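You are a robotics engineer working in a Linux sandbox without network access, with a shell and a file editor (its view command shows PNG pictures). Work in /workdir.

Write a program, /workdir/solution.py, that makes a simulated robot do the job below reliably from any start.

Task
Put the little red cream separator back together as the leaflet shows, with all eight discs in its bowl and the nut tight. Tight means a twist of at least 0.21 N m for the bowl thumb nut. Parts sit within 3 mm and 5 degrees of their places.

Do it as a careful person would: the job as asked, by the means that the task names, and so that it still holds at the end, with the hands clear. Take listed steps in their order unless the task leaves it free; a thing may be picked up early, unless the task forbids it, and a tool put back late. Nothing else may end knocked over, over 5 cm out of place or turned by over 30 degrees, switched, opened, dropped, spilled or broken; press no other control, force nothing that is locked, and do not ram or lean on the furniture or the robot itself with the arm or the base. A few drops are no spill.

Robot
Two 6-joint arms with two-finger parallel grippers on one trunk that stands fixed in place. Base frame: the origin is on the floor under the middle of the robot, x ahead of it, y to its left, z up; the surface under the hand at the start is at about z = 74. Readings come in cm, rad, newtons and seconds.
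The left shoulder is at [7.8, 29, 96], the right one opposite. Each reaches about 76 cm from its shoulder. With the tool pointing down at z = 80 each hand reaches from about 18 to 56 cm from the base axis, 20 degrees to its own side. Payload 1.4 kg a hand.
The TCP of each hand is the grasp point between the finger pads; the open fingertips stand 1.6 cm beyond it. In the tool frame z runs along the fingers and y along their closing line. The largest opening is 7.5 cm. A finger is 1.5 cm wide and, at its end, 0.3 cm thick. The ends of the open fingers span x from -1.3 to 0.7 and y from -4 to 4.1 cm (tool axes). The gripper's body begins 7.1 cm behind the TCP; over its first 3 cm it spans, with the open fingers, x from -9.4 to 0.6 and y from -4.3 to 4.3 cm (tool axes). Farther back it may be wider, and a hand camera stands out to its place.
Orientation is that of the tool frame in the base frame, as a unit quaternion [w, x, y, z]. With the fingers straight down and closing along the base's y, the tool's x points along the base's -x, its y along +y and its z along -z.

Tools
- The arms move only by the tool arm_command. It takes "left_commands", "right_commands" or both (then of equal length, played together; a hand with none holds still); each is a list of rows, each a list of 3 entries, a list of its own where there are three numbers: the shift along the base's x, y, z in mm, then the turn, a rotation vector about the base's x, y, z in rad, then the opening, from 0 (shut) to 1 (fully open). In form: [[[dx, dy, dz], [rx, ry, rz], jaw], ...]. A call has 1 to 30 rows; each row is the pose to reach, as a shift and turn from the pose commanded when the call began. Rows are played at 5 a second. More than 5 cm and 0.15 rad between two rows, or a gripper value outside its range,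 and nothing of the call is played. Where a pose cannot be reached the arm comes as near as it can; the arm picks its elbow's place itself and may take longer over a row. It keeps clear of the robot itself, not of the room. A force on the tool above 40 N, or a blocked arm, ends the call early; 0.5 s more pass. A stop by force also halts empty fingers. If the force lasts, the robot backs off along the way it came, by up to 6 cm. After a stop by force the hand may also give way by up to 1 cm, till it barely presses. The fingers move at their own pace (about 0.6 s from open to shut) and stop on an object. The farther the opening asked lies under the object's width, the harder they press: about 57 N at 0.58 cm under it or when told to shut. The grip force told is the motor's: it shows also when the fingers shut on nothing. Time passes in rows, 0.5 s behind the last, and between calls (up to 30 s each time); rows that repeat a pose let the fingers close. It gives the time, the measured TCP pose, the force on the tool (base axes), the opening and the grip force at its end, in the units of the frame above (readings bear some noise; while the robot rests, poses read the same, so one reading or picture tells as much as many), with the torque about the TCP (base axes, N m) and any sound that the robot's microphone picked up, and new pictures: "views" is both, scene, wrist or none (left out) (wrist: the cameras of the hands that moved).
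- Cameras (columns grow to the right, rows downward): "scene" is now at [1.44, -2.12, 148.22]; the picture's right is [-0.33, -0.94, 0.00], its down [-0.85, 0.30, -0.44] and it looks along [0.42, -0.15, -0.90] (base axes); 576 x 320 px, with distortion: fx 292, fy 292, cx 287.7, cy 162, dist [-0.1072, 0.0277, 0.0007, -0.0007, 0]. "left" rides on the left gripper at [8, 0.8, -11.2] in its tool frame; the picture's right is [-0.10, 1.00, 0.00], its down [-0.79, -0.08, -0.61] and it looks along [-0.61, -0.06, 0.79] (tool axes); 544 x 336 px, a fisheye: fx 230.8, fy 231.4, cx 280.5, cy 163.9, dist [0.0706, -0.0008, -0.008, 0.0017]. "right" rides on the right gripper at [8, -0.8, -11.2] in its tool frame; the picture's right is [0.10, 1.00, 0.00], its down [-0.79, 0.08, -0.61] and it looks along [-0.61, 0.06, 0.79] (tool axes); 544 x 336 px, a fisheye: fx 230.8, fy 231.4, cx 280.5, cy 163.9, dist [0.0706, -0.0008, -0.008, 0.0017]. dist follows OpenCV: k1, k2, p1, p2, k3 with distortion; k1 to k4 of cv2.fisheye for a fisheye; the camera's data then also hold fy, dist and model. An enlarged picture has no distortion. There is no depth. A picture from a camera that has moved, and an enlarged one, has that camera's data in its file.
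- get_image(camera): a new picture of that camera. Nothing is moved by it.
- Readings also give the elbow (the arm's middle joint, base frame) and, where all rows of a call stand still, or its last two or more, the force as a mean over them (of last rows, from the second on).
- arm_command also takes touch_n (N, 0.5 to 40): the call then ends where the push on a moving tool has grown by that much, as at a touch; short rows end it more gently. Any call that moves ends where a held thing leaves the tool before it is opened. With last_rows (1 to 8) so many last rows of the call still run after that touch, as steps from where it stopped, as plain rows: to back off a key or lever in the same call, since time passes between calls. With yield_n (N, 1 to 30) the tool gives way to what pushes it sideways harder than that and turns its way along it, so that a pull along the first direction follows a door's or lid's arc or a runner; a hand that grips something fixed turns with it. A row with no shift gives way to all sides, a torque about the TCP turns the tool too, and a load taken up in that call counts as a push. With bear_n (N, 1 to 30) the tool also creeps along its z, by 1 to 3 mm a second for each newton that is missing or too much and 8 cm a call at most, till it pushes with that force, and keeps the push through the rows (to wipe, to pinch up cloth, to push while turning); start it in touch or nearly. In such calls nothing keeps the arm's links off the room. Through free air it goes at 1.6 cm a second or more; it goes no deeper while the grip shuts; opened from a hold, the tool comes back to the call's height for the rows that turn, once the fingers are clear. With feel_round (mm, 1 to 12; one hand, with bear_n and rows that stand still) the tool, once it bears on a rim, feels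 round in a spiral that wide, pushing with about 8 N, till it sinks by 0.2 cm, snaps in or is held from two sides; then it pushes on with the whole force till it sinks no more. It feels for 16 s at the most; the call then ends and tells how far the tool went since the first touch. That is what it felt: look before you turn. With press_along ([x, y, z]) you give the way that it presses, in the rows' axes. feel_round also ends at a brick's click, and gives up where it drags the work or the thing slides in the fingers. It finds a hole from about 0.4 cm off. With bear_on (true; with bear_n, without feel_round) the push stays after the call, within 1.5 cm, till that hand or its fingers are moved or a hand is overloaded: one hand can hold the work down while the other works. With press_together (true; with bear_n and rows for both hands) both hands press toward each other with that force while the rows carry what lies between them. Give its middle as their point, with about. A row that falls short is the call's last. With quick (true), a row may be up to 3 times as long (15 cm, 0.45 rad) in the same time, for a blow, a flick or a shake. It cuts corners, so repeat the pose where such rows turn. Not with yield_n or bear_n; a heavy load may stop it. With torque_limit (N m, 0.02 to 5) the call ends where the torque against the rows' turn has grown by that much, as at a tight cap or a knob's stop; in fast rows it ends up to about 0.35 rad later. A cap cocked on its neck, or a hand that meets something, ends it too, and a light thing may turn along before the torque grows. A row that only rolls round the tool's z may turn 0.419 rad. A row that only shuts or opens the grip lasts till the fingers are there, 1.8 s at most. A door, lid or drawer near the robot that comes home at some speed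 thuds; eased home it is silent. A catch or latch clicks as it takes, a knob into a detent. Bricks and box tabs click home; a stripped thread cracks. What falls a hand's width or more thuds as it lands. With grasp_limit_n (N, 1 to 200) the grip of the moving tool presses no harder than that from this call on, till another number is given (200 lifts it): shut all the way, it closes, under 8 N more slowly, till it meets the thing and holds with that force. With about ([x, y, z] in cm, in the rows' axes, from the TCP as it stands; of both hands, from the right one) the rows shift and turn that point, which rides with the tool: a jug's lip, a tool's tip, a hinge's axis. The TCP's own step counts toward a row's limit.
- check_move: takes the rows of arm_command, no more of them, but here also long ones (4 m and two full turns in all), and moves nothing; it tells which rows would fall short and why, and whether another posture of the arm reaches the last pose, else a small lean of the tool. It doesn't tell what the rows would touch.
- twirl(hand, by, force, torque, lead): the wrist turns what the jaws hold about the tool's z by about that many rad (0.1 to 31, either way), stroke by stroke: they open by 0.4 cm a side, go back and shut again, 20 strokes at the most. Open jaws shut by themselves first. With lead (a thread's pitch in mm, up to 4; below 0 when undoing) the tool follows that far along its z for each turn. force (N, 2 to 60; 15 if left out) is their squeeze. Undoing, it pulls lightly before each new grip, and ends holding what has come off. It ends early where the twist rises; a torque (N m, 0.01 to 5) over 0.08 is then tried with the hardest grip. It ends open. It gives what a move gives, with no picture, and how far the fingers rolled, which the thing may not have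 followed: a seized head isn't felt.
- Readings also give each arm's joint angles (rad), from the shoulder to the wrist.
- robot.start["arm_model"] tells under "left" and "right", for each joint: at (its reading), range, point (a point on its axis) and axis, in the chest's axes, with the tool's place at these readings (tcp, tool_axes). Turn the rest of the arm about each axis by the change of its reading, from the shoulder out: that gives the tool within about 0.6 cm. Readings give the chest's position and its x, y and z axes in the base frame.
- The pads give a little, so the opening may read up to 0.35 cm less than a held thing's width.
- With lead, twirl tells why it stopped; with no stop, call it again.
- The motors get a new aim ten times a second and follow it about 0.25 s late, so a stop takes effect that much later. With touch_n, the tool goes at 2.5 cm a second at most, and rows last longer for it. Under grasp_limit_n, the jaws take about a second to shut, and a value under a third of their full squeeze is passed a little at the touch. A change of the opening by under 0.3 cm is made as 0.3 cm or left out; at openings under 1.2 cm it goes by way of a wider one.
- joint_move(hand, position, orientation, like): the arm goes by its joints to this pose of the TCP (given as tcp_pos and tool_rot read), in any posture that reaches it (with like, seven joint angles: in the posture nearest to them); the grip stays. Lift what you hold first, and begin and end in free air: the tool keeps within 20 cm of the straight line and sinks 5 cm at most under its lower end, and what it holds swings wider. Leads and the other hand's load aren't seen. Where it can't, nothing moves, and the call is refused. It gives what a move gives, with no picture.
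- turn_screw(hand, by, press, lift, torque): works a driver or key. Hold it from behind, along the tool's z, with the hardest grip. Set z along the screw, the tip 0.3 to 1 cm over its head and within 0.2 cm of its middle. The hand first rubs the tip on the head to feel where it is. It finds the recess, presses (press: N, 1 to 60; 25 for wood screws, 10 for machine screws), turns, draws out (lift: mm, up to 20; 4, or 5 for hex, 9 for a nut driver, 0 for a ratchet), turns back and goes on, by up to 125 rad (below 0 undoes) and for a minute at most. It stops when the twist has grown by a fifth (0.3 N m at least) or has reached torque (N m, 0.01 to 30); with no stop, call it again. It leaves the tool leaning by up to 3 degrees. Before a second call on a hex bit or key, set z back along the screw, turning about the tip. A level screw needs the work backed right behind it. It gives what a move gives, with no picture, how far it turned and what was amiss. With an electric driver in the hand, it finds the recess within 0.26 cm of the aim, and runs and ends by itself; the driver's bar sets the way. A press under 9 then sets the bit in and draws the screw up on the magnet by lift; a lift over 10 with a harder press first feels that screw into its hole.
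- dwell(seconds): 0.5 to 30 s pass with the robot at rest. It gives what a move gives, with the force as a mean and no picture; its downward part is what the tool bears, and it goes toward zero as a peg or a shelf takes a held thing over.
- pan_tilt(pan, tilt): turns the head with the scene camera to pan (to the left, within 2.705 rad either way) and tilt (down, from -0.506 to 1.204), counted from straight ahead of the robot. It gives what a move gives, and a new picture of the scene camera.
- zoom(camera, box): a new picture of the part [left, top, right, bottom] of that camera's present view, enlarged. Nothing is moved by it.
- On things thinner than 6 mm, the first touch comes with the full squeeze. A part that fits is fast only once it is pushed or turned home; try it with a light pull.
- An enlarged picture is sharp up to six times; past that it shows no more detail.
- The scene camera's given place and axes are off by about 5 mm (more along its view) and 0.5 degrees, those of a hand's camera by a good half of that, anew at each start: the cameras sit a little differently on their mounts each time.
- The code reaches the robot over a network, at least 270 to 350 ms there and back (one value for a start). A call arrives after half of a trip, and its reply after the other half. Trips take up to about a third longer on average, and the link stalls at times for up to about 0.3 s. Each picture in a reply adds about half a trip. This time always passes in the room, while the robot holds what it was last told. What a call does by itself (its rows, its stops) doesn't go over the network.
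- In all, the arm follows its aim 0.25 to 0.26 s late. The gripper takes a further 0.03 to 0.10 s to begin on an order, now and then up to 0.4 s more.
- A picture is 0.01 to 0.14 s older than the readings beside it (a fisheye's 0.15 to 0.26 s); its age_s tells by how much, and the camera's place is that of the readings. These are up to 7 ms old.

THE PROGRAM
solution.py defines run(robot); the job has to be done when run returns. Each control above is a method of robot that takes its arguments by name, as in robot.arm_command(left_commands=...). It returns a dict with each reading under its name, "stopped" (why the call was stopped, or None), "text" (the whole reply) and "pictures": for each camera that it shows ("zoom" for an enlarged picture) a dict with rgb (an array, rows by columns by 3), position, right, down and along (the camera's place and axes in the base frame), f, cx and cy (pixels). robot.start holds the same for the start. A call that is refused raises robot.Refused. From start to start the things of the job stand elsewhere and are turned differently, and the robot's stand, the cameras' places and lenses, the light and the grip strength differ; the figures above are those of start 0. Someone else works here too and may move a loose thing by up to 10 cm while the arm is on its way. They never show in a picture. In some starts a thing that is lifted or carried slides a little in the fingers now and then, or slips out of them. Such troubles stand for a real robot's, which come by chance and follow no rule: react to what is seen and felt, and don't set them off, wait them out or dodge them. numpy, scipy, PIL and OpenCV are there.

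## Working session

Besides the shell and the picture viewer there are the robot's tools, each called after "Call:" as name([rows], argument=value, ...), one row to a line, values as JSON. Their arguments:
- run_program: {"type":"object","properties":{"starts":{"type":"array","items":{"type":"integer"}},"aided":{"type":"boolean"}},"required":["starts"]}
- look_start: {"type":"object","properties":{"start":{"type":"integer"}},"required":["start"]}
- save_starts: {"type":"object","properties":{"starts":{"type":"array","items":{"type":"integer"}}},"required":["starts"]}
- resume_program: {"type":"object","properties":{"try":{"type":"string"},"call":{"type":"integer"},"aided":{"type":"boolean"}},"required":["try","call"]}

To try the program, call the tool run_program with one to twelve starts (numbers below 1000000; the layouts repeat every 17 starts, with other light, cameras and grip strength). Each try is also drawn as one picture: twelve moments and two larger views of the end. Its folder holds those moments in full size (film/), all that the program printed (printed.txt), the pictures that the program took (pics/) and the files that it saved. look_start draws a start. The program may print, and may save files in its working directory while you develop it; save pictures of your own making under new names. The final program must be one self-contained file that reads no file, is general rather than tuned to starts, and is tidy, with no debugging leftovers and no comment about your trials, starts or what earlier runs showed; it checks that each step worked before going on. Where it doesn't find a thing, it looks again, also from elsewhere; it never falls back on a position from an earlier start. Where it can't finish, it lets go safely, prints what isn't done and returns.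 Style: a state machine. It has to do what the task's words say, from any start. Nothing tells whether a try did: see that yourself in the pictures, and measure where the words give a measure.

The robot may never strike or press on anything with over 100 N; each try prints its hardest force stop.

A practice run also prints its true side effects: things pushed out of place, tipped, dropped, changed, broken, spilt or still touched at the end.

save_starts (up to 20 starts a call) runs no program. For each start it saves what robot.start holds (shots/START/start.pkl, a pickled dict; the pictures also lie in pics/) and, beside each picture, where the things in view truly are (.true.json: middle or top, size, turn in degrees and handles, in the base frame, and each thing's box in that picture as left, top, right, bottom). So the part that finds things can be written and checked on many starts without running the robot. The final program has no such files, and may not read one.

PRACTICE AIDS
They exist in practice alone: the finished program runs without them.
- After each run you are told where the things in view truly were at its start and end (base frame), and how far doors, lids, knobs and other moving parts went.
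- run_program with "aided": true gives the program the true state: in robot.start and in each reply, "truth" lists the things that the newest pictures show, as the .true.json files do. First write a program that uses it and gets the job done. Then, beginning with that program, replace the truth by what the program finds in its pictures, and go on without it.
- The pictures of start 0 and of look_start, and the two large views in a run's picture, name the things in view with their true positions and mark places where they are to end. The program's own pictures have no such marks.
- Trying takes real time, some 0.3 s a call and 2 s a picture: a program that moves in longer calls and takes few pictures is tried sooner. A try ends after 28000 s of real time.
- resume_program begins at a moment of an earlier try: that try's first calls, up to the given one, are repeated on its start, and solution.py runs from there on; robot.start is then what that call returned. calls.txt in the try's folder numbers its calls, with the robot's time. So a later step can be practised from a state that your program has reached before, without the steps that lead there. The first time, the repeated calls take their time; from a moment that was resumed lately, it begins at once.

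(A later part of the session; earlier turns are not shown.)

View /workdir/dev/out/a.png

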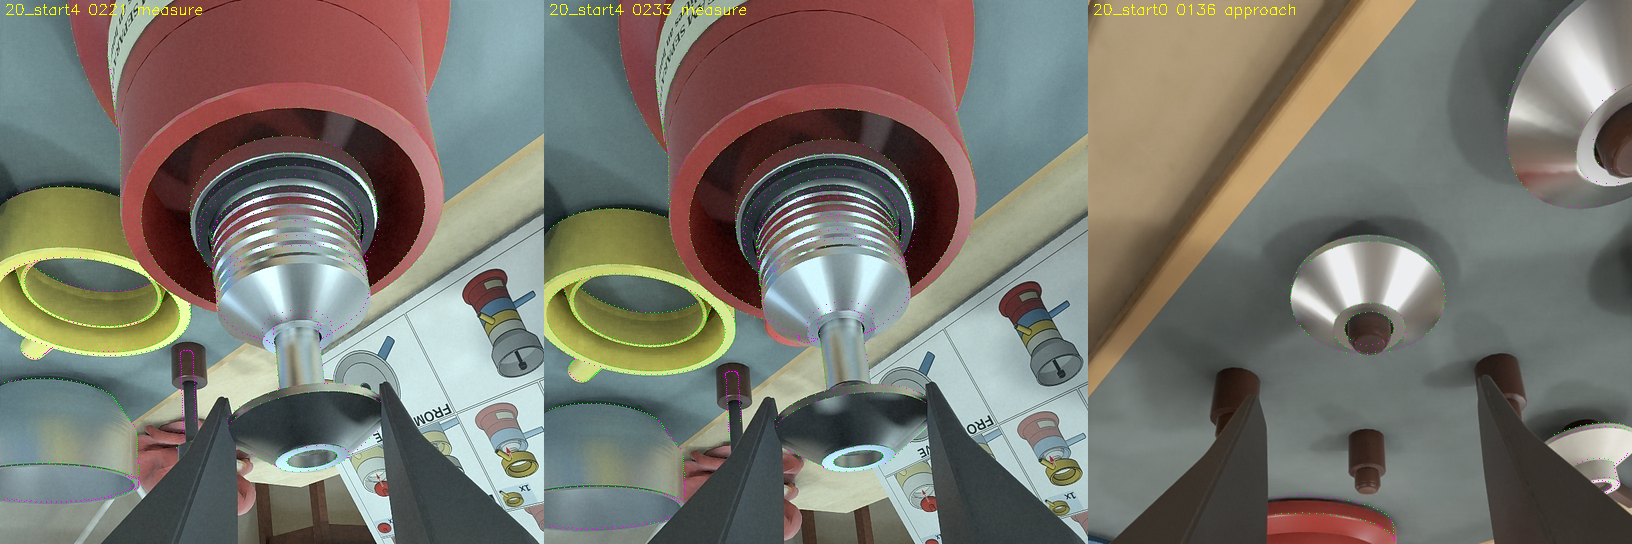

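```bash
cd /workdir; wc -l dev/src/*.py; cat dev/build.sh dev/resume.sh dev/lg.sh
```

```text
  305 dev/src/a_geometry.py
  277 dev/src/b_vision.py
  188 dev/src/c_parts.py
  332 dev/src/d_arm.py
  188 dev/src/e_world.py
  127 dev/src/f_plan.py
  359 dev/src/g_job.py
 1776 total
#!/bin/bash
# usage: dev/build.sh [extra files appended]
cd /workdir; cat dev/src/*.py > dev/core.py; cat dev/core.py "$@" > solution.py; python3 -m py_compile solution.py
#!/bin/bash
# usage: dev/resume.sh RUN CALL [extra files]
cd /workdir; f=$(ls runs/$1/s$(printf %04d $2)_*.bin | head -1); name=${f##*_}; name=${name%.bin}; shift 2
n=$(basename $f | cut -c2-5 | sed 's/^0*//')
echo "RESUME=($n,'$name','$(base64 -w0 $f)')" > /tmp/resume.py; dev/build.sh dev/dbg.py /tmp/resume.py "$@"; echo $f $(wc -c < solution.py)
#!/bin/bash
# dev/lg.sh RUN [from-pattern] : compact log
sed -n "/${2:-.}/,\$p" /workdir/runs/$1/log.txt | grep -v 'travel None' | sed 's/-0\. /0 /g; s/-0\.\]/0]/g; s/\([0-9]\)\. /\1 /g; s/\([0-9]\)\.\]/\1]/g; s/\([ [(-]\)0\./\1./g; s/  */ /g; s/\[ /[/g; s/ \]/]/g' | cut -c1-230
```

```bash
cd /workdir; cat dev/src/a_geometry.py dev/src/b_vision.py
```

```text
"""Puts the little cream separator together as its leaflet shows.

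All parts are solids of revolution.  Their outlines are fitted to the edges in the pictures: the
scene camera maps the table, and the hand cameras calibrate the arms, measure each part before it
is gripped, while it is held and after it is seated.  Lengths are in cm, poses are 4 x 4 matrices
in the base frame.
"""
import itertools
from dataclasses import dataclass

import cv2
import numpy as np
from scipy.spatial import ConvexHull
from scipy.spatial.transform import Rotation

DEG = np.pi / 180
UP = np.array([0.0, 0.0, 1.0])


# ---------------------------------------------------------------- rigid motions

def pose(position=(0, 0, 0), rotation=np.eye(3)):
    T = np.zeros(np.broadcast_shapes(np.shape(position)[:-1], np.shape(rotation)[:-2]) + (4, 4))
    T[..., :3, :3], T[..., :3, 3], T[..., 3, 3] = rotation, position, 1
    return T


def turn(vector):
    return Rotation.from_rotvec(vector).as_matrix()


def rotation_vector(R):
    return Rotation.from_matrix(R).as_rotvec()


def orthonormal(axes):
    """The rotation whose columns come nearest to the three axes."""
    u, _, v = np.linalg.svd(np.array(axes, float).T)
    return u @ v


def inverse(T):
    return np.linalg.inv(T)


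def apply(T, points):
    return np.asarray(points) @ T[:3, :3].T + T[:3, 3]


def apply_all(poses, points):
    """Each of an array of poses applied to all the points."""
    return points @ poses[:, :3, :3].transpose(0, 2, 1) + poses[:, None, :3, 3]


def raised(T, height):
    """The pose moved straight up."""
    return pose(UP * height) @ T


def spin(angle):
    return pose(rotation=turn(np.multiply.outer(angle, UP)))


def motion(twist, pivot):
    """The rigid motion that turns about the pivot by twist[3:] and then shifts by twist[:3]."""
    R = turn(twist[3:])
    return pose(pivot + twist[:3] - pivot @ R.T, R)


def twist_of(D, pivot):
    return np.r_[apply(D, pivot) - pivot, rotation_vector(D[:3, :3])]


def twist_to(T, goal):
    """Shift and turn that lead from one pose to another."""
    return twist_of(goal @ inverse(T), T[:3, 3])


def unit(v):
    return v / (np.linalg.norm(v, axis=-1, keepdims=True) + 1e-12)


def wrap(angle):
    return (angle + np.pi) % (2 * np.pi) - np.pi


def swing(a, b):
    """The smallest rotation that takes direction a to direction b."""
    axis = np.cross(a, b)
    return turn(unit(axis) * np.arctan2(np.linalg.norm(axis), a @ b))


def angle_between(a, b):
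    return np.arctan2(np.linalg.norm(np.cross(a, b)), a @ b)


def yaw_of(T):
    return np.arctan2(T[1, 0] - T[0, 1], T[0, 0] + T[1, 1])


def carried(offset):
    """Turns a twist about one point into the same twist about the point at this offset from it."""
    matrix = np.eye(6)
    matrix[:3, 3:] = np.cross(np.eye(3), offset).T
    return matrix


def spread(shift, angle, axes=None):
    """Covariance of a twist from its standard deviations, given along the axes."""
    sigma = np.r_[np.broadcast_to(shift, 3), np.broadcast_to(angle, 3)]
    frame = np.kron(np.eye(2), np.eye(3) if axes is None else axes)
    return frame @ np.diag(sigma ** 2) @ frame.T


# ---------------------------------------------------------------- shapes

class Lathe:
    """A solid of revolution about z.  Its profile runs counter-clockwise in the (r, z) plane."""

    def __init__(self, profile, smooth=()):
        self.start = np.array(profile, float)
        self.end = np.roll(self.start, -1, 0)
        self.length = np.linalg.norm(self.end - self.start, axis=1)
        self.along = unit(self.end - self.start)
        self.normal = self.along[:, ::-1] * [1, -1]
        self.radius, self.height = self.start.max(0)
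        self.middle = UP * self.height / 2
        corners = unit(self.normal + np.roll(self.normal, 1, 0))
        circles = []
        for i, (corner, outward) in enumerate(zip(self.start, corners)):
            if corner[0] > 0 and i not in smooth:
                count = int(np.clip(corner[0] * 24, 24, 96))
                angles = (np.arange(count) + 0.5) * 2 * np.pi / count
                circles.append((self.revolve(corner, angles), self.revolve((1, 0), angles + np.pi / 2),
                                self.revolve(outward, angles)))
        self.circles = [np.concatenate(column) for column in zip(*circles)]

    @staticmethod
    def revolve(rz, angle):
        r, z = np.asarray(rz, float).T
        return np.stack(np.broadcast_arrays(r * np.cos(angle), r * np.sin(angle), z), -1)

    def outline(self, eye):
        """Points and tangents of the creases and silhouettes that are seen from the eye."""
        pieces = [self.circles]
        distance, azimuth = np.hypot(eye[0], eye[1]) + 1e-9, np.arctan2(eye[1], eye[0])
        for start, along, normal, length in zip(self.start, self.along, self.normal, self.length):
            if normal[0] < 0.05 or length < 0.25:
                continue
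            cosine = (normal[0] * start[0] + normal[1] * (start[1] - eye[2])) / (normal[0] * distance)
            if abs(cosine) < 0.98:
                count = int(length / 0.2)
                rz = start + np.outer((np.arange(count) + 0.5) * length / count, along)
                for side in (-1, 1):
                    angles = np.full(count, azimuth + side * np.arccos(cosine))
                    pieces.append([self.revolve(v, angles) for v in (rz, along, normal)])
        points, tangents, outward = [np.concatenate(column) for column in zip(*pieces)]
        seen = ~self.hides(points + 0.012 * outward, eye)
        return points[seen], tangents[seen]

    def surface(self, eye):
        """Points spread evenly over the faces that are seen from the eye."""
        area = np.cumsum(self.length * (self.start[:, 0] + self.end[:, 0]))
        k = np.arange(240)
        face = np.searchsorted(area, (k + 0.5) / len(k) * area[-1])
        rz = self.start[face] + (self.end - self.start)[face] * (0.25 + 0.5 * (k * 0.7549 % 1))[:, None]
        points = self.revolve(rz + 0.012 * self.normal[face], k * 2.39996)
        return points[~self.hides(points, eye)]

    def hides(self, points, eye):
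        """Tells for each point whether the solid lies between it and the eye."""
        ray = eye - points
        z, dz = points[:, 2:], ray[:, 2:] + 1e-9
        pp, pd, dd = [(a[:, :2] * b[:, :2]).sum(1, keepdims=True)
                      for a, b in ((points, points), (points, ray), (ray, ray))]
        low, high = np.minimum(self.start, self.end), np.maximum(self.start, self.end)
        flat = low[:, 1] == high[:, 1]
        t = (low[flat, 1] - z) / dz
        r2 = pp + 2 * t * pd + t * t * dd
        hit = ((t > 0) & (t < 1) & (r2 >= low[flat, 0] ** 2) & (r2 <= high[flat, 0] ** 2)).any(1)
        cone = ~flat & (high[:, 0] > 0)
        slope = self.along[cone, 0] / self.along[cone, 1]
        r, dr = self.start[cone, 0] + slope * (z - self.start[cone, 1]), slope * dz
        a, b = dd - dr * dr + 1e-12, pd - r * dr
        square = b * b - a * (pp - r * r)
        root = np.sqrt(np.maximum(square, 0))
        for t in ((root - b) / a, (-root - b) / a):
            level = z + t * dz
            hit |= ((square > 0) & (t > 0) & (t < 1) & (level >= low[cone, 1]) & (level <= high[cone, 1])).any(1)
        return hit

    def distance(self, points):
        """Distance of the points from the solid, negative inside; only a lower bound where it is large."""
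        rz = np.stack([np.hypot(points[..., 0], points[..., 1]), points[..., 2]], -1)
        distance = np.maximum(rz[..., 0] - self.radius, np.abs(rz[..., 1] - self.height / 2) - self.height / 2)
        near = distance < 6
        faces = self.start[:, 0] + self.end[:, 0] > 0
        way, along, length = rz[near][:, None] - self.start[faces], self.along[faces], self.length[faces]
        gaps = np.linalg.norm(way - np.clip((way * along).sum(2), 0, length)[..., None] * along, axis=2)
        level = (way[..., 1] > 0) != (way[..., 1] > length * along[:, 1])
        crossings = level & ((way * self.normal[faces]).sum(2) * along[:, 1] < 0)
        distance[near] = gaps.min(1) * (1 - 2 * (crossings.sum(1) % 2))
        return distance


class Wire:
    """Straight edges that hide nothing."""

    def __init__(self, corners, step=0.6):
        points, tangents = [], []
        for a, b in zip(np.array(corners[:-1], float), np.array(corners[1:], float)):
            count = max(1, int(np.linalg.norm(b - a) / step))
            points.append(a + np.outer((np.arange(count) + 0.5) / count, b - a))
            tangents.append(np.tile(unit(b - a), (count, 1)))
        self.points, self.tangents = np.concatenate(points), np.concatenate(tangents)

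    def outline(self, eye):
        return self.points, self.tangents

    def hides(self, points, eye):
        return np.zeros(len(points), bool)

    def distance(self, points):
        return np.full(points.shape[:-1], np.inf)


class Block:
    """A convex solid that only hides other things."""

    def __init__(self, corners, margin=0.0):
        self.planes = ConvexHull(corners).equations - [0, 0, 0, margin]

    def hides(self, points, eye):
        height = points @ self.planes[:, :3].T + self.planes[:, 3]
        rate = (eye - points) @ self.planes[:, :3].T + 1e-12
        t = -height / rate
        return np.where(rate < 0, t, 0).max(1).clip(0) < np.where(rate > 0, t, 1).min(1).clip(None, 1)


class Body:
    """Shapes that are fixed to each other, at a pose."""

    def __init__(self, pieces, T):
        self.pieces, self.T = pieces, T

    @property
    def position(self):
        return self.T[:3, 3]

    @property
    def axis(self):
        return self.T[:3, 2]

    @property
    def top(self):
        return self.points()[:, 2].max()

    def points(self):
        """Points round the body's creases."""
        return np.concatenate([apply(frame, shape.circles[0][::5]) for shape, frame, _ in self.placed()
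                               if isinstance(shape, Lathe)])

    @property
    def middle(self):
        shape, offset = self.pieces[0]
        return apply(self.T @ offset, shape.middle)

    def placed(self):
        for shape, offset in self.pieces:
            frame = self.T @ offset
            yield shape, frame, inverse(frame)

    def outline(self, eye):
        points, tangents = [], []
        for k, (shape, frame, back) in enumerate(self.placed()):
            p, t = shape.outline(apply(back, eye))
            p, t = apply(frame, p), t @ frame[:3, :3].T
            seen = ~Body(self.pieces[:k] + self.pieces[k + 1:], self.T).hides(p, eye)
            points.append(p[seen])
            tangents.append(t[seen])
        return np.concatenate(points), np.concatenate(tangents)

    def surface(self, eye):
        shape, frame, back = next(self.placed())
        return apply(frame, shape.surface(apply(back, eye)))

    def hides(self, points, eye):
        hit = np.zeros(len(points), bool)
        for shape, _, back in self.placed():
            local, origin = apply(back, points), apply(back, eye)
            near = np.ones(len(points), bool)
            if isinstance(shape, Lathe):
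                miss = np.linalg.norm(np.cross(shape.middle - origin, unit(local - origin)), axis=1)
                near = miss < np.hypot(shape.radius, shape.height / 2)
            if near.any():
                hit[near] |= shape.hides(local[near], origin)
        return hit

    def distance(self, points):
        return np.min([shape.distance(apply(back, points)) for shape, _, back in self.placed()], 0)


def solid(shape):
    return [(shape, np.eye(4))]


# ---------------------------------------------------------------- pictures

def camera_pose(data):
    return pose(data["position"], orthonormal([data["right"], data["down"], data["along"]]))


class Picture:
    """An image with its camera; T holds the camera's right, down and viewing axes."""

    def __init__(self, data):
        self.T = camera_pose(data)
        self.focal = np.array([data["f"], data.get("fy", data["f"])])
        self.centre = np.array([data["cx"], data["cy"]])
        self.lens, self.k = data.get("model"), data.get("dist")
        self.rgb = np.asarray(data["rgb"])[..., :3]
        self.size = np.array(self.rgb.shape[1::-1])
        self.tone = cv2.GaussianBlur(16 * np.sqrt(self.rgb.astype(np.float32) + 8), (0, 0), 0.8)
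        self.grain = 3 + 3 * float(np.median(np.linalg.norm(self.tone[::4, 1::4] - self.tone[::4, :-1:4], axis=-1)))
        self.maps = {}

    @property
    def eye(self):
        return self.T[:3, 3]

    def project(self, points):
        local = (np.asarray(points) - self.eye) @ self.T[:3, :3]
        k = self.k
        if self.lens == "fisheye":
            r = np.linalg.norm(local[..., :2], axis=-1, keepdims=True) + 1e-9
            t = np.arctan2(r, local[..., 2:])
            plane = local[..., :2] / r * t * (1 + k[0] * t ** 2 + k[1] * t ** 4 + k[2] * t ** 6 + k[3] * t ** 8)
        else:
            plane = local[..., :2] / np.maximum(local[..., 2:], 1e-3)
            if self.lens is not None:
                r2 = np.minimum((plane ** 2).sum(-1, keepdims=True), 3)
                skew = np.array([k[3], k[2]])
                plane = plane * (1 + k[0] * r2 + k[1] * r2 ** 2 + 2 * (plane @ skew)[..., None]) + r2 * skew
        return plane * self.focal + self.centre

    def shows(self, pixels, margin=3):
        return ((pixels > margin) & (pixels < self.size - 1 - margin)).all(-1)

    def sample(self, pixels, image=None):
        flat = pixels.reshape(-1, 2).astype(np.float32)
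        grid = np.resize(flat, (len(flat) // 1024 + 1, 1024, 2))
        values = cv2.remap(self.tone if image is None else image, grid, None, cv2.INTER_LINEAR,
                           borderMode=cv2.BORDER_REPLICATE)
        return values.reshape(-1, 3)[:len(flat)].reshape(*pixels.shape[:-1], 3)

    def coloured(self, pixels, colour):
        """Tells which pixels have the colour."""
        if colour not in self.maps:
            smooth = cv2.blur(self.rgb, (2, 2)).astype(np.float32)
            self.maps[colour] = np.pad(COLOURS[colour](*smooth.transpose(2, 0, 1)), 1)
        at = np.clip(pixels + 1.5, 0, self.size + 1).astype(int)
        return self.maps[colour][at[..., 1], at[..., 0]]

    def trace(self, points, tangents):
        """Pixels of outline points and the outline's normals there."""
        pixels = self.project(points)
        return pixels, unit(self.project(points + 0.01 * tangents) - pixels)[:, ::-1] * [-1, 1]

    def edges(self, pixels, normals, reach):
        """Offset along each normal to the likeliest edge within reach, and its strength (0 to 1)."""
        offsets = np.arange(-reach - 1, reach + 1.01, 0.5)
        line = pixels[:, None] + offsets[:, None] * normals[:, None]
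        aside = 1.5 * normals[:, None, ::-1] * [1, -1]
        left, middle, right = self.sample(np.stack([line - aside, line, line + aside]))
        mean = (left + middle + right) / 3
        across = np.linalg.norm(mean[:, 2:] - mean[:, :-2], axis=-1)
        along = np.linalg.norm(right - left, axis=-1)[:, 2:-2] / 3
        before, here, after = across[:, :-2], across[:, 1:-1], across[:, 2:]
        sharp = np.maximum(here - 1.5 * along, 0) * (here >= before) * (here > after)
        strength = sharp ** 2 / (sharp ** 2 + self.grain ** 2)
        best = np.arange(len(pixels)), (strength * np.exp(-(offsets[2:-2] / reach) ** 2)).argmax(1)
        bend = np.minimum(before[best] - 2 * here[best] + after[best], -1e-6)
        fine = np.clip(0.25 * (before[best] - after[best]) / bend, -0.5, 0.5)
        return offsets[2:-2][best[1]] + fine, strength[best] * self.shows(pixels)

    def evidence(self, pixels, normals, blur):
        """How much more than its surroundings the picture has of edges with these normals."""
        if blur not in self.maps:
            gx, gy = [cv2.Sobel(self.tone, cv2.CV_32F, *order) / 8 for order in ((1, 0), (0, 1))]
            xx, yy, xy = [(a * b).sum(2) for a, b in ((gx, gx), (gy, gy), (gx, gy))]
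            energy = xx + yy + 1e-6
            strength, cos2, sin2 = energy / (energy + self.grain ** 2), (xx - yy) / energy, 2 * xy / energy
            layers = []
            for angle in np.arange(8) * np.pi / 4:
                fit = np.square(np.square(0.5 + 0.5 * (cos2 * float(np.cos(angle)) + sin2 * float(np.sin(angle)))))
                layer = cv2.GaussianBlur(strength * fit, (0, 0), blur)
                layers.append(layer - cv2.blur(layer, (int(10 * blur) | 1,) * 2))
            self.maps[blur] = np.pad(np.stack(layers), ((0, 0), (1, 1), (1, 1)))
        direction = np.round(np.arctan2(normals[..., 1], normals[..., 0]) * 8 / np.pi).astype(int) % 8
        at = np.clip(pixels + 1.5, 0, self.size + 1).astype(int)
        return self.maps[blur][direction, at[..., 1], at[..., 0]]


# ---------------------------------------------------------------- fitting outlines

@dataclass
class Fit:
    twist: np.ndarray     # lays the bodies on what the picture shows
    info: np.ndarray      # information that the picture gives about the twist
    support: float        # share of the visible outline that lies on edges
    count: int            # visible outline points


def visible_outline(picture, bodies, screens, margin=3):
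    points, tangents = [np.zeros((0, 3))], [np.zeros((0, 3))]
    for body in bodies:
        p, t = body.outline(picture.eye)
        seen = picture.shows(picture.project(p), margin) & ((p - picture.eye) @ picture.T[:3, 2] > 1)
        p, t = p[seen], t[seen]
        for other in itertools.chain(bodies, screens):
            if other is not body and len(p):
                seen = ~other.hides(p + 0.03 * unit(picture.eye - p), picture.eye)
                p, t = p[seen], t[seen]
        points.append(p)
        tangents.append(t)
    return np.concatenate(points), np.concatenate(tangents)


def displaced(bodies, move):
    return [Body(body.pieces, move @ body.T) for body in bodies]


def pixel_rates(picture, points, pivot):
    """Derivative of the pixels by a twist about the pivot: points by 2 by 6."""
    here = picture.project(points)
    shift = np.stack([picture.project(points + 1e-3 * axis) - here for axis in np.eye(3)], -1) * 1e3
    return np.concatenate([shift, np.cross((points - pivot)[:, None], shift)], -1)


def snap(picture, outline, pivot, prior, twist, reaches):
    """Draws an outline, given at twist zero, onto the edges.  prior: information about the twist."""
    points, tangents = outline
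    noise = 1.0 + len(points) / 100
    info = np.zeros((6, 6))
    for reach in reaches:
        move = motion(twist, pivot)
        moved = apply(move, points)
        pixels, normals = picture.trace(moved, tangents @ move[:3, :3].T)
        offset, strength = picture.edges(pixels, normals, reach)
        rates = np.einsum("ni,nij->nj", normals, pixel_rates(picture, moved, pivot + twist[:3]))
        step, scale = np.zeros(6), max(0.8, reach / 2.5)
        for _ in range(4):
            weighted = rates.T * (strength / (1 + ((offset - rates @ step) / scale) ** 2) ** 2 / noise)
            info = weighted @ rates
            step = np.linalg.solve(info + prior, weighted @ offset - prior @ twist)
        twist = twist + step
    agreement = strength * np.exp(-0.5 * ((offset - rates @ step) / 0.9) ** 2)
    return twist, info, float(agreement.mean())


def guesses(picture, outline, pivot, covariance, count):
    """Twists within the covariance at which the outline falls on many edges, best first."""
    thin = max(1, len(outline[0]) // 300)
    points, tangents = outline[0][::thin], outline[1][::thin]
    rates = pixel_rates(picture, points, pivot)
    root = np.linalg.cholesky(covariance)
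    values, vectors = np.linalg.eigh(np.einsum("nia,nib->ab", rates @ root, rates @ root) / len(points))
    blur = 2.0 if values[-1] < 20 ** 2 else 3.0
    ranges = [np.arange(-n, n + 1) * 1.4 * blur / sigma for sigma in np.sqrt(values[-4:] + 1e-9)
              for n in [min(int(2.7 * sigma / (1.4 * blur)), 30)]]
    grid = np.stack(np.meshgrid(*ranges), -1).reshape(-1, 4)
    grid = grid[np.argsort((grid ** 2).sum(1))[:30000]]
    grid = grid[(grid ** 2).sum(1) < 3.2 ** 2]
    twists = grid @ (root @ vectors[:, -4:]).T
    pixels, normals = picture.trace(points, tangents)
    scores = np.concatenate([picture.evidence(pixels + np.einsum("nij,kj->kni", rates, chunk), normals, blur).mean(1)
                             for chunk in np.array_split(twists, len(twists) // 2000 + 1)])
    scores = scores * (1 - 0.015 * (grid ** 2).sum(1))
    chosen = []
    while len(chosen) < count and scores.max() > -np.inf:
        best = scores.argmax()
        chosen.append(twists[best])
        scores[(grid - grid[best]) ** 2 @ values[-4:] < (2.5 * blur) ** 2] = -np.inf
    return chosen


def match(picture, bodies, screens, pivot, covariance, tries=3):
    """Fits the bodies as one rigid group to the picture.  The screens hide them and stay put."""
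    prior = np.linalg.inv(covariance)
    outline = visible_outline(picture, bodies, screens)
    if len(outline[0]) < 20:
        return Fit(np.zeros(6), np.zeros((6, 6)), 0.0, 0)
    coarse = [part[::max(1, len(part) // 400)] for part in outline]
    starts = guesses(picture, outline, pivot, covariance, tries) if tries else [np.zeros(6)]
    results = [snap(picture, coarse, pivot, prior, start, (7, 5, 4, 3, 2)) for start in starts]
    twist = max(results, key=lambda r: r[2] - 0.002 * r[0] @ prior @ r[0])[0]
    move = motion(twist, pivot)
    points, tangents = visible_outline(picture, displaced(bodies, move), screens)
    if len(points) < 20:
        return Fit(np.zeros(6), np.zeros((6, 6)), 0.0, 0)
    outline = apply(inverse(move), points), tangents @ move[:3, :3]
    twist, info, support = snap(picture, outline, pivot, prior, twist, (3, 2, 2))
    return Fit(twist, info, support, len(points))



def search(picture, kind, guess, reach, count):
    """Likely poses of a part, best first: the guess, shifted level by up to reach (x, y)."""
    centre = guess[:3, 3]
    distance = np.linalg.norm(centre - picture.eye)
    tile = distance / 7
    cells = int(np.ceil(picture.focal[0] / 7 / 3.5))
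    steps = (np.arange(cells) + 0.5) * tile / cells - tile / 2
    offsets = np.stack(np.meshgrid(steps, steps, 0), -1).reshape(-1, 3)
    places, scores = [np.zeros((0, 3))], [np.zeros(0)]
    for x, y in itertools.product(*[np.arange(-r + tile / 2, r + tile / 2, tile) for r in reach]):
        body = Body(solid(kind.shape), pose((x, y, 0)) @ guess)
        if not picture.shows(picture.project(body.middle), -picture.focal[0] / 14):
            continue
        surface = body.surface(picture.eye)
        surface = surface[::max(1, len(surface) // 24)]
        share = picture.coloured(picture.project(surface + offsets[:, None]), kind.colour).mean(1)
        likely = share > 0.4
        if likely.any():
            points, tangents = body.outline(picture.eye)
            thin = max(1, len(points) // 100)
            pixels, normals = picture.trace(points[::thin], tangents[::thin])
            shifts = picture.project(body.middle + offsets[likely]) - picture.project(body.middle)
            places.append(body.position + offsets[likely])
            scores.append(picture.evidence(pixels + shifts[:, None], normals, 2.0).mean(1) * share[likely])
    places, scores = np.concatenate(places), np.concatenate(scores)
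    best = []
    while len(best) < count and len(scores) and scores.max() > 0.02:
        place = places[scores.argmax()]
        best.append(pose(place, guess[:3, :3]))
        scores[np.linalg.norm(places - place, axis=1) < 0.7 * kind.shape.radius] = 0
    return best


# ---------------------------------------------------------------- what is known, and how well

class Belief:
    """One Kalman filter over the errors of all its members: arms, scene camera and parts.

    A measured quantity is given as rates: for each member, its derivative by that member's error.
    """

    def __init__(self):
        self.slots, self.covariance = {}, np.zeros((0, 0))

    def matrix(self, rates):
        matrix = np.zeros((len(next(iter(rates.values()))), len(self.covariance)))
        for member, block in rates.items():
            matrix[:, self.slots[member]] = block
        return matrix

    def uncertainty(self, rates):
        matrix = self.matrix(rates)
        return matrix @ self.covariance @ matrix.T

    def renew(self, member, noise, rates=None):
        """From now on the member's error is this quantity plus noise."""
        if member not in self.slots:
            self.slots[member] = slice(len(self.covariance), len(self.covariance) + len(noise))
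            self.covariance = np.pad(self.covariance, (0, len(noise)))
        slot = self.slots[member]
        change = np.eye(len(self.covariance))
        change[slot] = self.matrix(rates) if rates else 0
        self.covariance = change @ self.covariance @ change.T
        self.covariance[slot, slot] += noise

    def loosen(self, member, noise):
        self.covariance[self.slots[member], self.slots[member]] += noise

    def update(self, rates, prior, fit):
        """Takes in a fit that was made with this prior: the quantity's uncertainty plus the fit's own noise."""
        gain = self.covariance @ self.matrix(rates).T @ np.linalg.inv(prior)
        self.covariance -= gain @ (prior - np.linalg.inv(np.linalg.inv(prior) + fit.info)) @ gain.T
        self.covariance = (self.covariance + self.covariance.T) / 2
        step = gain @ fit.twist
        for member, slot in self.slots.items():
            member.correct(step[slot])
```

```bash
cd /workdir; cat dev/src/c_parts.py
```

```text
# ---------------------------------------------------------------- the parts

TABLE, MAT = 74.0, 74.9


def rod(radius, top, bottom=0.0):
    return Lathe([(0, bottom), (radius, bottom), (radius, top), (0, top)])


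def stand_pieces():
    """The stand with its label, which is on the +x side."""
    body = Lathe([(0, 0), (6.78, 0), (6.78, 1.2), (5.6, 2), (5.2, 6), (5.2, 9), (4.6, 9), (4.6, 6), (1.1, 6),
                  (1.1, 6.4), (0.48, 6.4), (0.48, 7.55), (0.3, 7.8), (0, 7.8)], smooth=(3, 4, 7))
    arc = np.linspace(-30, 30, 13) * DEG
    lower, upper = Lathe.revolve((5.58, 2.8), arc), Lathe.revolve((5.33, 5.2), -arc)
    return solid(body) + solid(Wire([*lower, *upper, lower[0]], 0.25))


def spout_pieces(height):
    """A spout with its tube along +x."""
    body = Lathe([(4.2, 0), (4.5, 0), (4.5, 0.7), (5.2, 0.7), (5.2, height - 0.05), (4.6, height), (4.6, 1.0),
                  (4.3, 1.0), (3.6, height - 1.2), (3.4, height - 1.2)], smooth=(1, 2, 6, 7))
    tube = Lathe([(0, 0), (0.94, 0), (0.8, 6.1), (0, 6.1)], smooth=(1,))
    return solid(body) + [(tube, pose((5.15, 0, 1.92), turn([0, 96.5 * DEG, 0])))]


def cone_pieces(top):
    return solid(Lathe([(0.75, 0.97), (2.3, 0), (2.42, 0), (2.42, 0.22), (1.1, 1.2)]
                       + [(1.1, top)] * (top > 1.2) + [(0.75, top)], smooth=(0, 1)))


PEG = solid(Lathe([(0, 0), (1.5, 0), (1.5, 1.2), (0.62, 1.2), (0.62, 2.7), (0.3, 3.0), (0, 3.0)]))
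BARS = [(rod(0.38, 6.95), pose((3.47, side * 1.77, 0.62), turn([0, -90 * DEG, 0]))) for side in (-1, 1)]
SOCKET = solid(rod(1.4, 3.5))

COLOURS = {
    "red": lambda r, g, b: r > 1.7 * np.maximum(g, b),
    "blue": lambda r, g, b: b > 1.35 * r,
    "yellow": lambda r, g, b: (g > 1.55 * b) & (r < 1.6 * g),
    "white": lambda r, g, b: (g > 110) & (r < 1.3 * b) & (b < 1.15 * r),
    "steel": lambda r, g, b: (r < 1.4 * b) & (b < 1.3 * r) & (g > 30),
    "black": lambda r, g, b: np.maximum(r, g) < 75,
}


@dataclass(eq=False)
class Kind:
    name: str
    pieces: list
    colour: str
    rest: float = 0.0       # height over the mat at which its holder bears it
    holder: list = None
    count: int = 1

    @property
    def shape(self):
        return self.pieces[0][0]


STAND = Kind("stand", stand_pieces(), "red")
BASE = Kind("bowl base", solid(Lathe(
    [(0, 0), (1.4, 0), (1.4, 1.8), (3.1, 1.8), (3.1, 2.4), (2.53, 2.4), (2.4, 2.8), (1.1, 2.8), (1.1, 3.7),
     (0.7, 3.7), (0.7, 9.58), (0.55, 9.77), (0, 9.77)])), "steel")
RING = Kind("bowl ring", solid(Lathe([(2.56, 0), (2.94, 0), (2.93, 0.35), (2.57, 0.35)])), "black", 1.0, BARS)
DISC = Kind("cone disc", cone_pieces(1.2), "steel", 1.2, PEG, 8)
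DIVIDER = Kind("dividing disc", cone_pieces(2.2), "white", 1.2, PEG)
HOOD = Kind("bowl hood", solid(Lathe(
    [(0.73, 5.2), (2.65, 3.8), (2.65, 0), (2.95, 0), (2.95, 4), (1.6, 5.2), (1.6, 6), (0.73, 6)],
    smooth=(0, 1))), "steel")
NUT = Kind("thumb nut", solid(Lathe([(0.72, 0), (1.54, 0), (1.54, 1.1), (1.45, 1.2), (0.72, 1.2)], smooth=(3,))), "yellow")
SKIM_SPOUT = Kind("skim milk spout", spout_pieces(5.2), "blue")
CREAM_SPOUT = Kind("cream spout", spout_pieces(4.2), "yellow")
CHAMBER = Kind("float chamber", solid(Lathe(
    [(0, 0), (4.5, 0), (4.5, 0.7), (5.2, 0.7), (5.2, 4.27), (4.6, 4.33), (4.6, 1), (3.23, 1), (3.23, 2.4),
     (3, 2.45), (3, 1), (0, 1)], smooth=(1, 2, 6, 7))), "white")
FLOAT = Kind("float", solid(Lathe(
    [(0, 0), (2.5, 0), (2.7, 0.15), (2.7, 0.82), (2.52, 1.02), (0.68, 1.02), (0.68, 2.05), (0.59, 2.2), (0, 2.2)],
    smooth=(1, 3, 4, 6))), "red")
TANK = Kind("tank", solid(Lathe(
    [(0, 0), (4.5, 0), (4.5, 0.7), (5.22, 0.7), (7.0, 3.6), (7.16, 8.55), (6.69, 8.55), (6.6, 3.8), (4.96, 0.9),
     (1.1, 0.9), (1.1, 3.3), (0.8, 3.3), (0.55, 2.8), (0.55, 0.9), (0, 0.9)], smooth=(1, 2, 4, 7, 9, 12, 13))), "steel")
PLUG = Kind("plug", solid(Lathe(
    [(0, 0), (0.49, 0), (0.49, 8.05), (1.07, 8.05), (1.07, 9.4), (0.87, 9.6), (0, 9.6)], smooth=(5,))),
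    "black", 0.5, SOCKET)
KINDS = [STAND, SKIM_SPOUT, CREAM_SPOUT, TANK, CHAMBER, BASE, DIVIDER, DISC, HOOD, RING, FLOAT, PLUG, NUT]


# ---------------------------------------------------------------- the leaflet

@dataclass
class Grip:
    height: float           # of the contact on the part
    depth: float            # of the fingertips under the contact
    width: float            # of what the fingers close on
    opening: float          # while they come and go
    force: float
    wall: float = 0.0       # radius of the wall that is pinched; 0 for a grip across the middle
    tilt: float = 12.0      # how far the tool best leans (degrees)


GRIPS = {
    BASE: Grip(7.4, 1.3, 1.4, 3.6, 40),
    RING: Grip(0.17, 0.6, 5.9, 6.9, 18),
    DISC: Grip(0.11, 0.7, 4.84, 6.2, 15),
    DIVIDER: Grip(0.11, 0.7, 4.84, 6.2, 15),
    HOOD: Grip(2.9, 1.3, 5.9, 7.5, 25),
    NUT: Grip(0.75, 0.5, 3.1, 4.6, 25, tilt=0),
    SKIM_SPOUT: Grip(4.2, 0.5, 0.6, 1.45, 40, wall=4.9),
    CREAM_SPOUT: Grip(3.2, 0.5, 0.6, 1.45, 40, wall=4.9),
    CHAMBER: Grip(3.2, 0.5, 0.6, 1.8, 40, wall=4.9),
    FLOAT: Grip(1.8, 0.5, 1.36, 2.8, 15, tilt=20),
    TANK: Grip(7.4, 1.3, 0.47, 2.4, 55, wall=6.92, tilt=35),
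    PLUG: Grip(8.75, 1.0, 2.14, 3.8, 30, tilt=35),
}


@dataclass
class Step:
    kind: Kind
    on: Kind                # the part that guides it
    height: float           # of its seat over that part's foot
    mouth: float            # height over the seat from which on it has to be in line
    drop: float = 0.0       # height over the seat at which the fingers have to let go
    bearing: float = None   # direction of a spout's tube, from the stand's front

    @property
    def landed(self):
        """Whether the part is lowered until it is felt to rest."""
        return self.drop == 0 or self.kind is NUT


STEPS = [
    Step(BASE, STAND, 6.4, 1.5),
    Step(RING, BASE, 2.4, 0.9, 0.45),
    *[Step(DISC, BASE, 2.8 + 0.3 * k, 6.4 - 0.3 * k, 0.9) for k in range(8)],
    Step(DIVIDER, BASE, 5.2, 4.0, 0.9),
    Step(HOOD, BASE, 2.8, 2.9),
    Step(NUT, BASE, 8.8, 1.0, 0.7),
    Step(SKIM_SPOUT, STAND, 8.3, 0.9, bearing=-60 * DEG),
    Step(CREAM_SPOUT, SKIM_SPOUT, 4.5, 0.9, bearing=60 * DEG),
    Step(CHAMBER, CREAM_SPOUT, 3.5, 0.9),
    Step(FLOAT, CHAMBER, 1.0, 1.5),
    Step(TANK, CHAMBER, 3.6, 0.9),
    Step(PLUG, TANK, 0.9, 2.5),
]


# ---------------------------------------------------------------- the gripper, in the tool frame

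# The fingers' y counts outward from the pad.
FINGERTIP = np.array([(0.59, 1.18, -2.32), (0.55, 0.75, -1.19), (0.58, 0.27, 1.38), (0.52, 0.2, 1.58), (0.48, 0, 1.51),
                      (-0.51, 0, 1.46), (-1.49, 0, 0.46), (-2.38, 0, -0.58)])
FINGER_ROOT = np.array([(0.8, 0, -7.1), (0.8, 2.3, -7.1), (-7, 0, -7.1), (-7, 2.3, -7.1)])
PALM = np.array(list(itertools.product((-9.4, 0.8), (-6, 6), (-7.1, -17))))


def pad_contact(depth, tilt):
    """The middle of the level line across the pads that lies this far over their lowest corner."""
    corner, *far_edge = FINGERTIP[4:] + [0, 0, 0.04]
    up, forward = -np.array([np.sin(tilt), 0, np.cos(tilt)]), np.array([-np.cos(tilt), 0, np.sin(tilt)])
    edge = np.array([corner, *far_edge]) - corner
    return corner + depth * up + forward * (np.interp(depth, edge @ up, edge @ forward) - depth * np.tan(tilt)) / 2


def both_fingers(points, opening):
    return [(points + [0, opening / 2, 0]) * [1, side, 1] for side in (-1, 1)]


def gripper_body(tool, opening):
    corners = both_fingers(np.vstack([FINGERTIP, FINGER_ROOT]), opening)
    return Body([(Block(points, 0.08), np.eye(4)) for points in corners + [PALM]], tool)


def finger_points(opening):
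    """Points along the edges of the fingers."""
    tips = [(0.5, 0, 1.55), (0.5, 0.3, 1.55), (-0.5, 0, 1.5), (-0.5, 0.3, 1.5)]
    shares = np.array([0, 0.12, 0.25, 0.4, 0.6, 0.8])[:, None, None]
    return np.concatenate(both_fingers((tips + shares * (FINGER_ROOT - tips)).reshape(-1, 3), opening))


def hand_balls(camera):
    """Centres and radii of balls that fill the gripper's body and its camera."""
    palm = [(x, y, -8.3, 1.5) for x in np.linspace(-8.2, -0.4, 4) for y in np.linspace(-4.8, 4.8, 5)]
    motor = [(-4.4, 0, z, 3.4) for z in (-11, -14, -17)]
    housing = camera[:3, 3] - 1.3 * camera[:3, 2]
    strut = [(*point, 0.8) for point in np.linspace((0, 0, -13), housing, 4)[:-1]]
    return np.array(palm + motor + strut + [(*housing, 2.0)])
```

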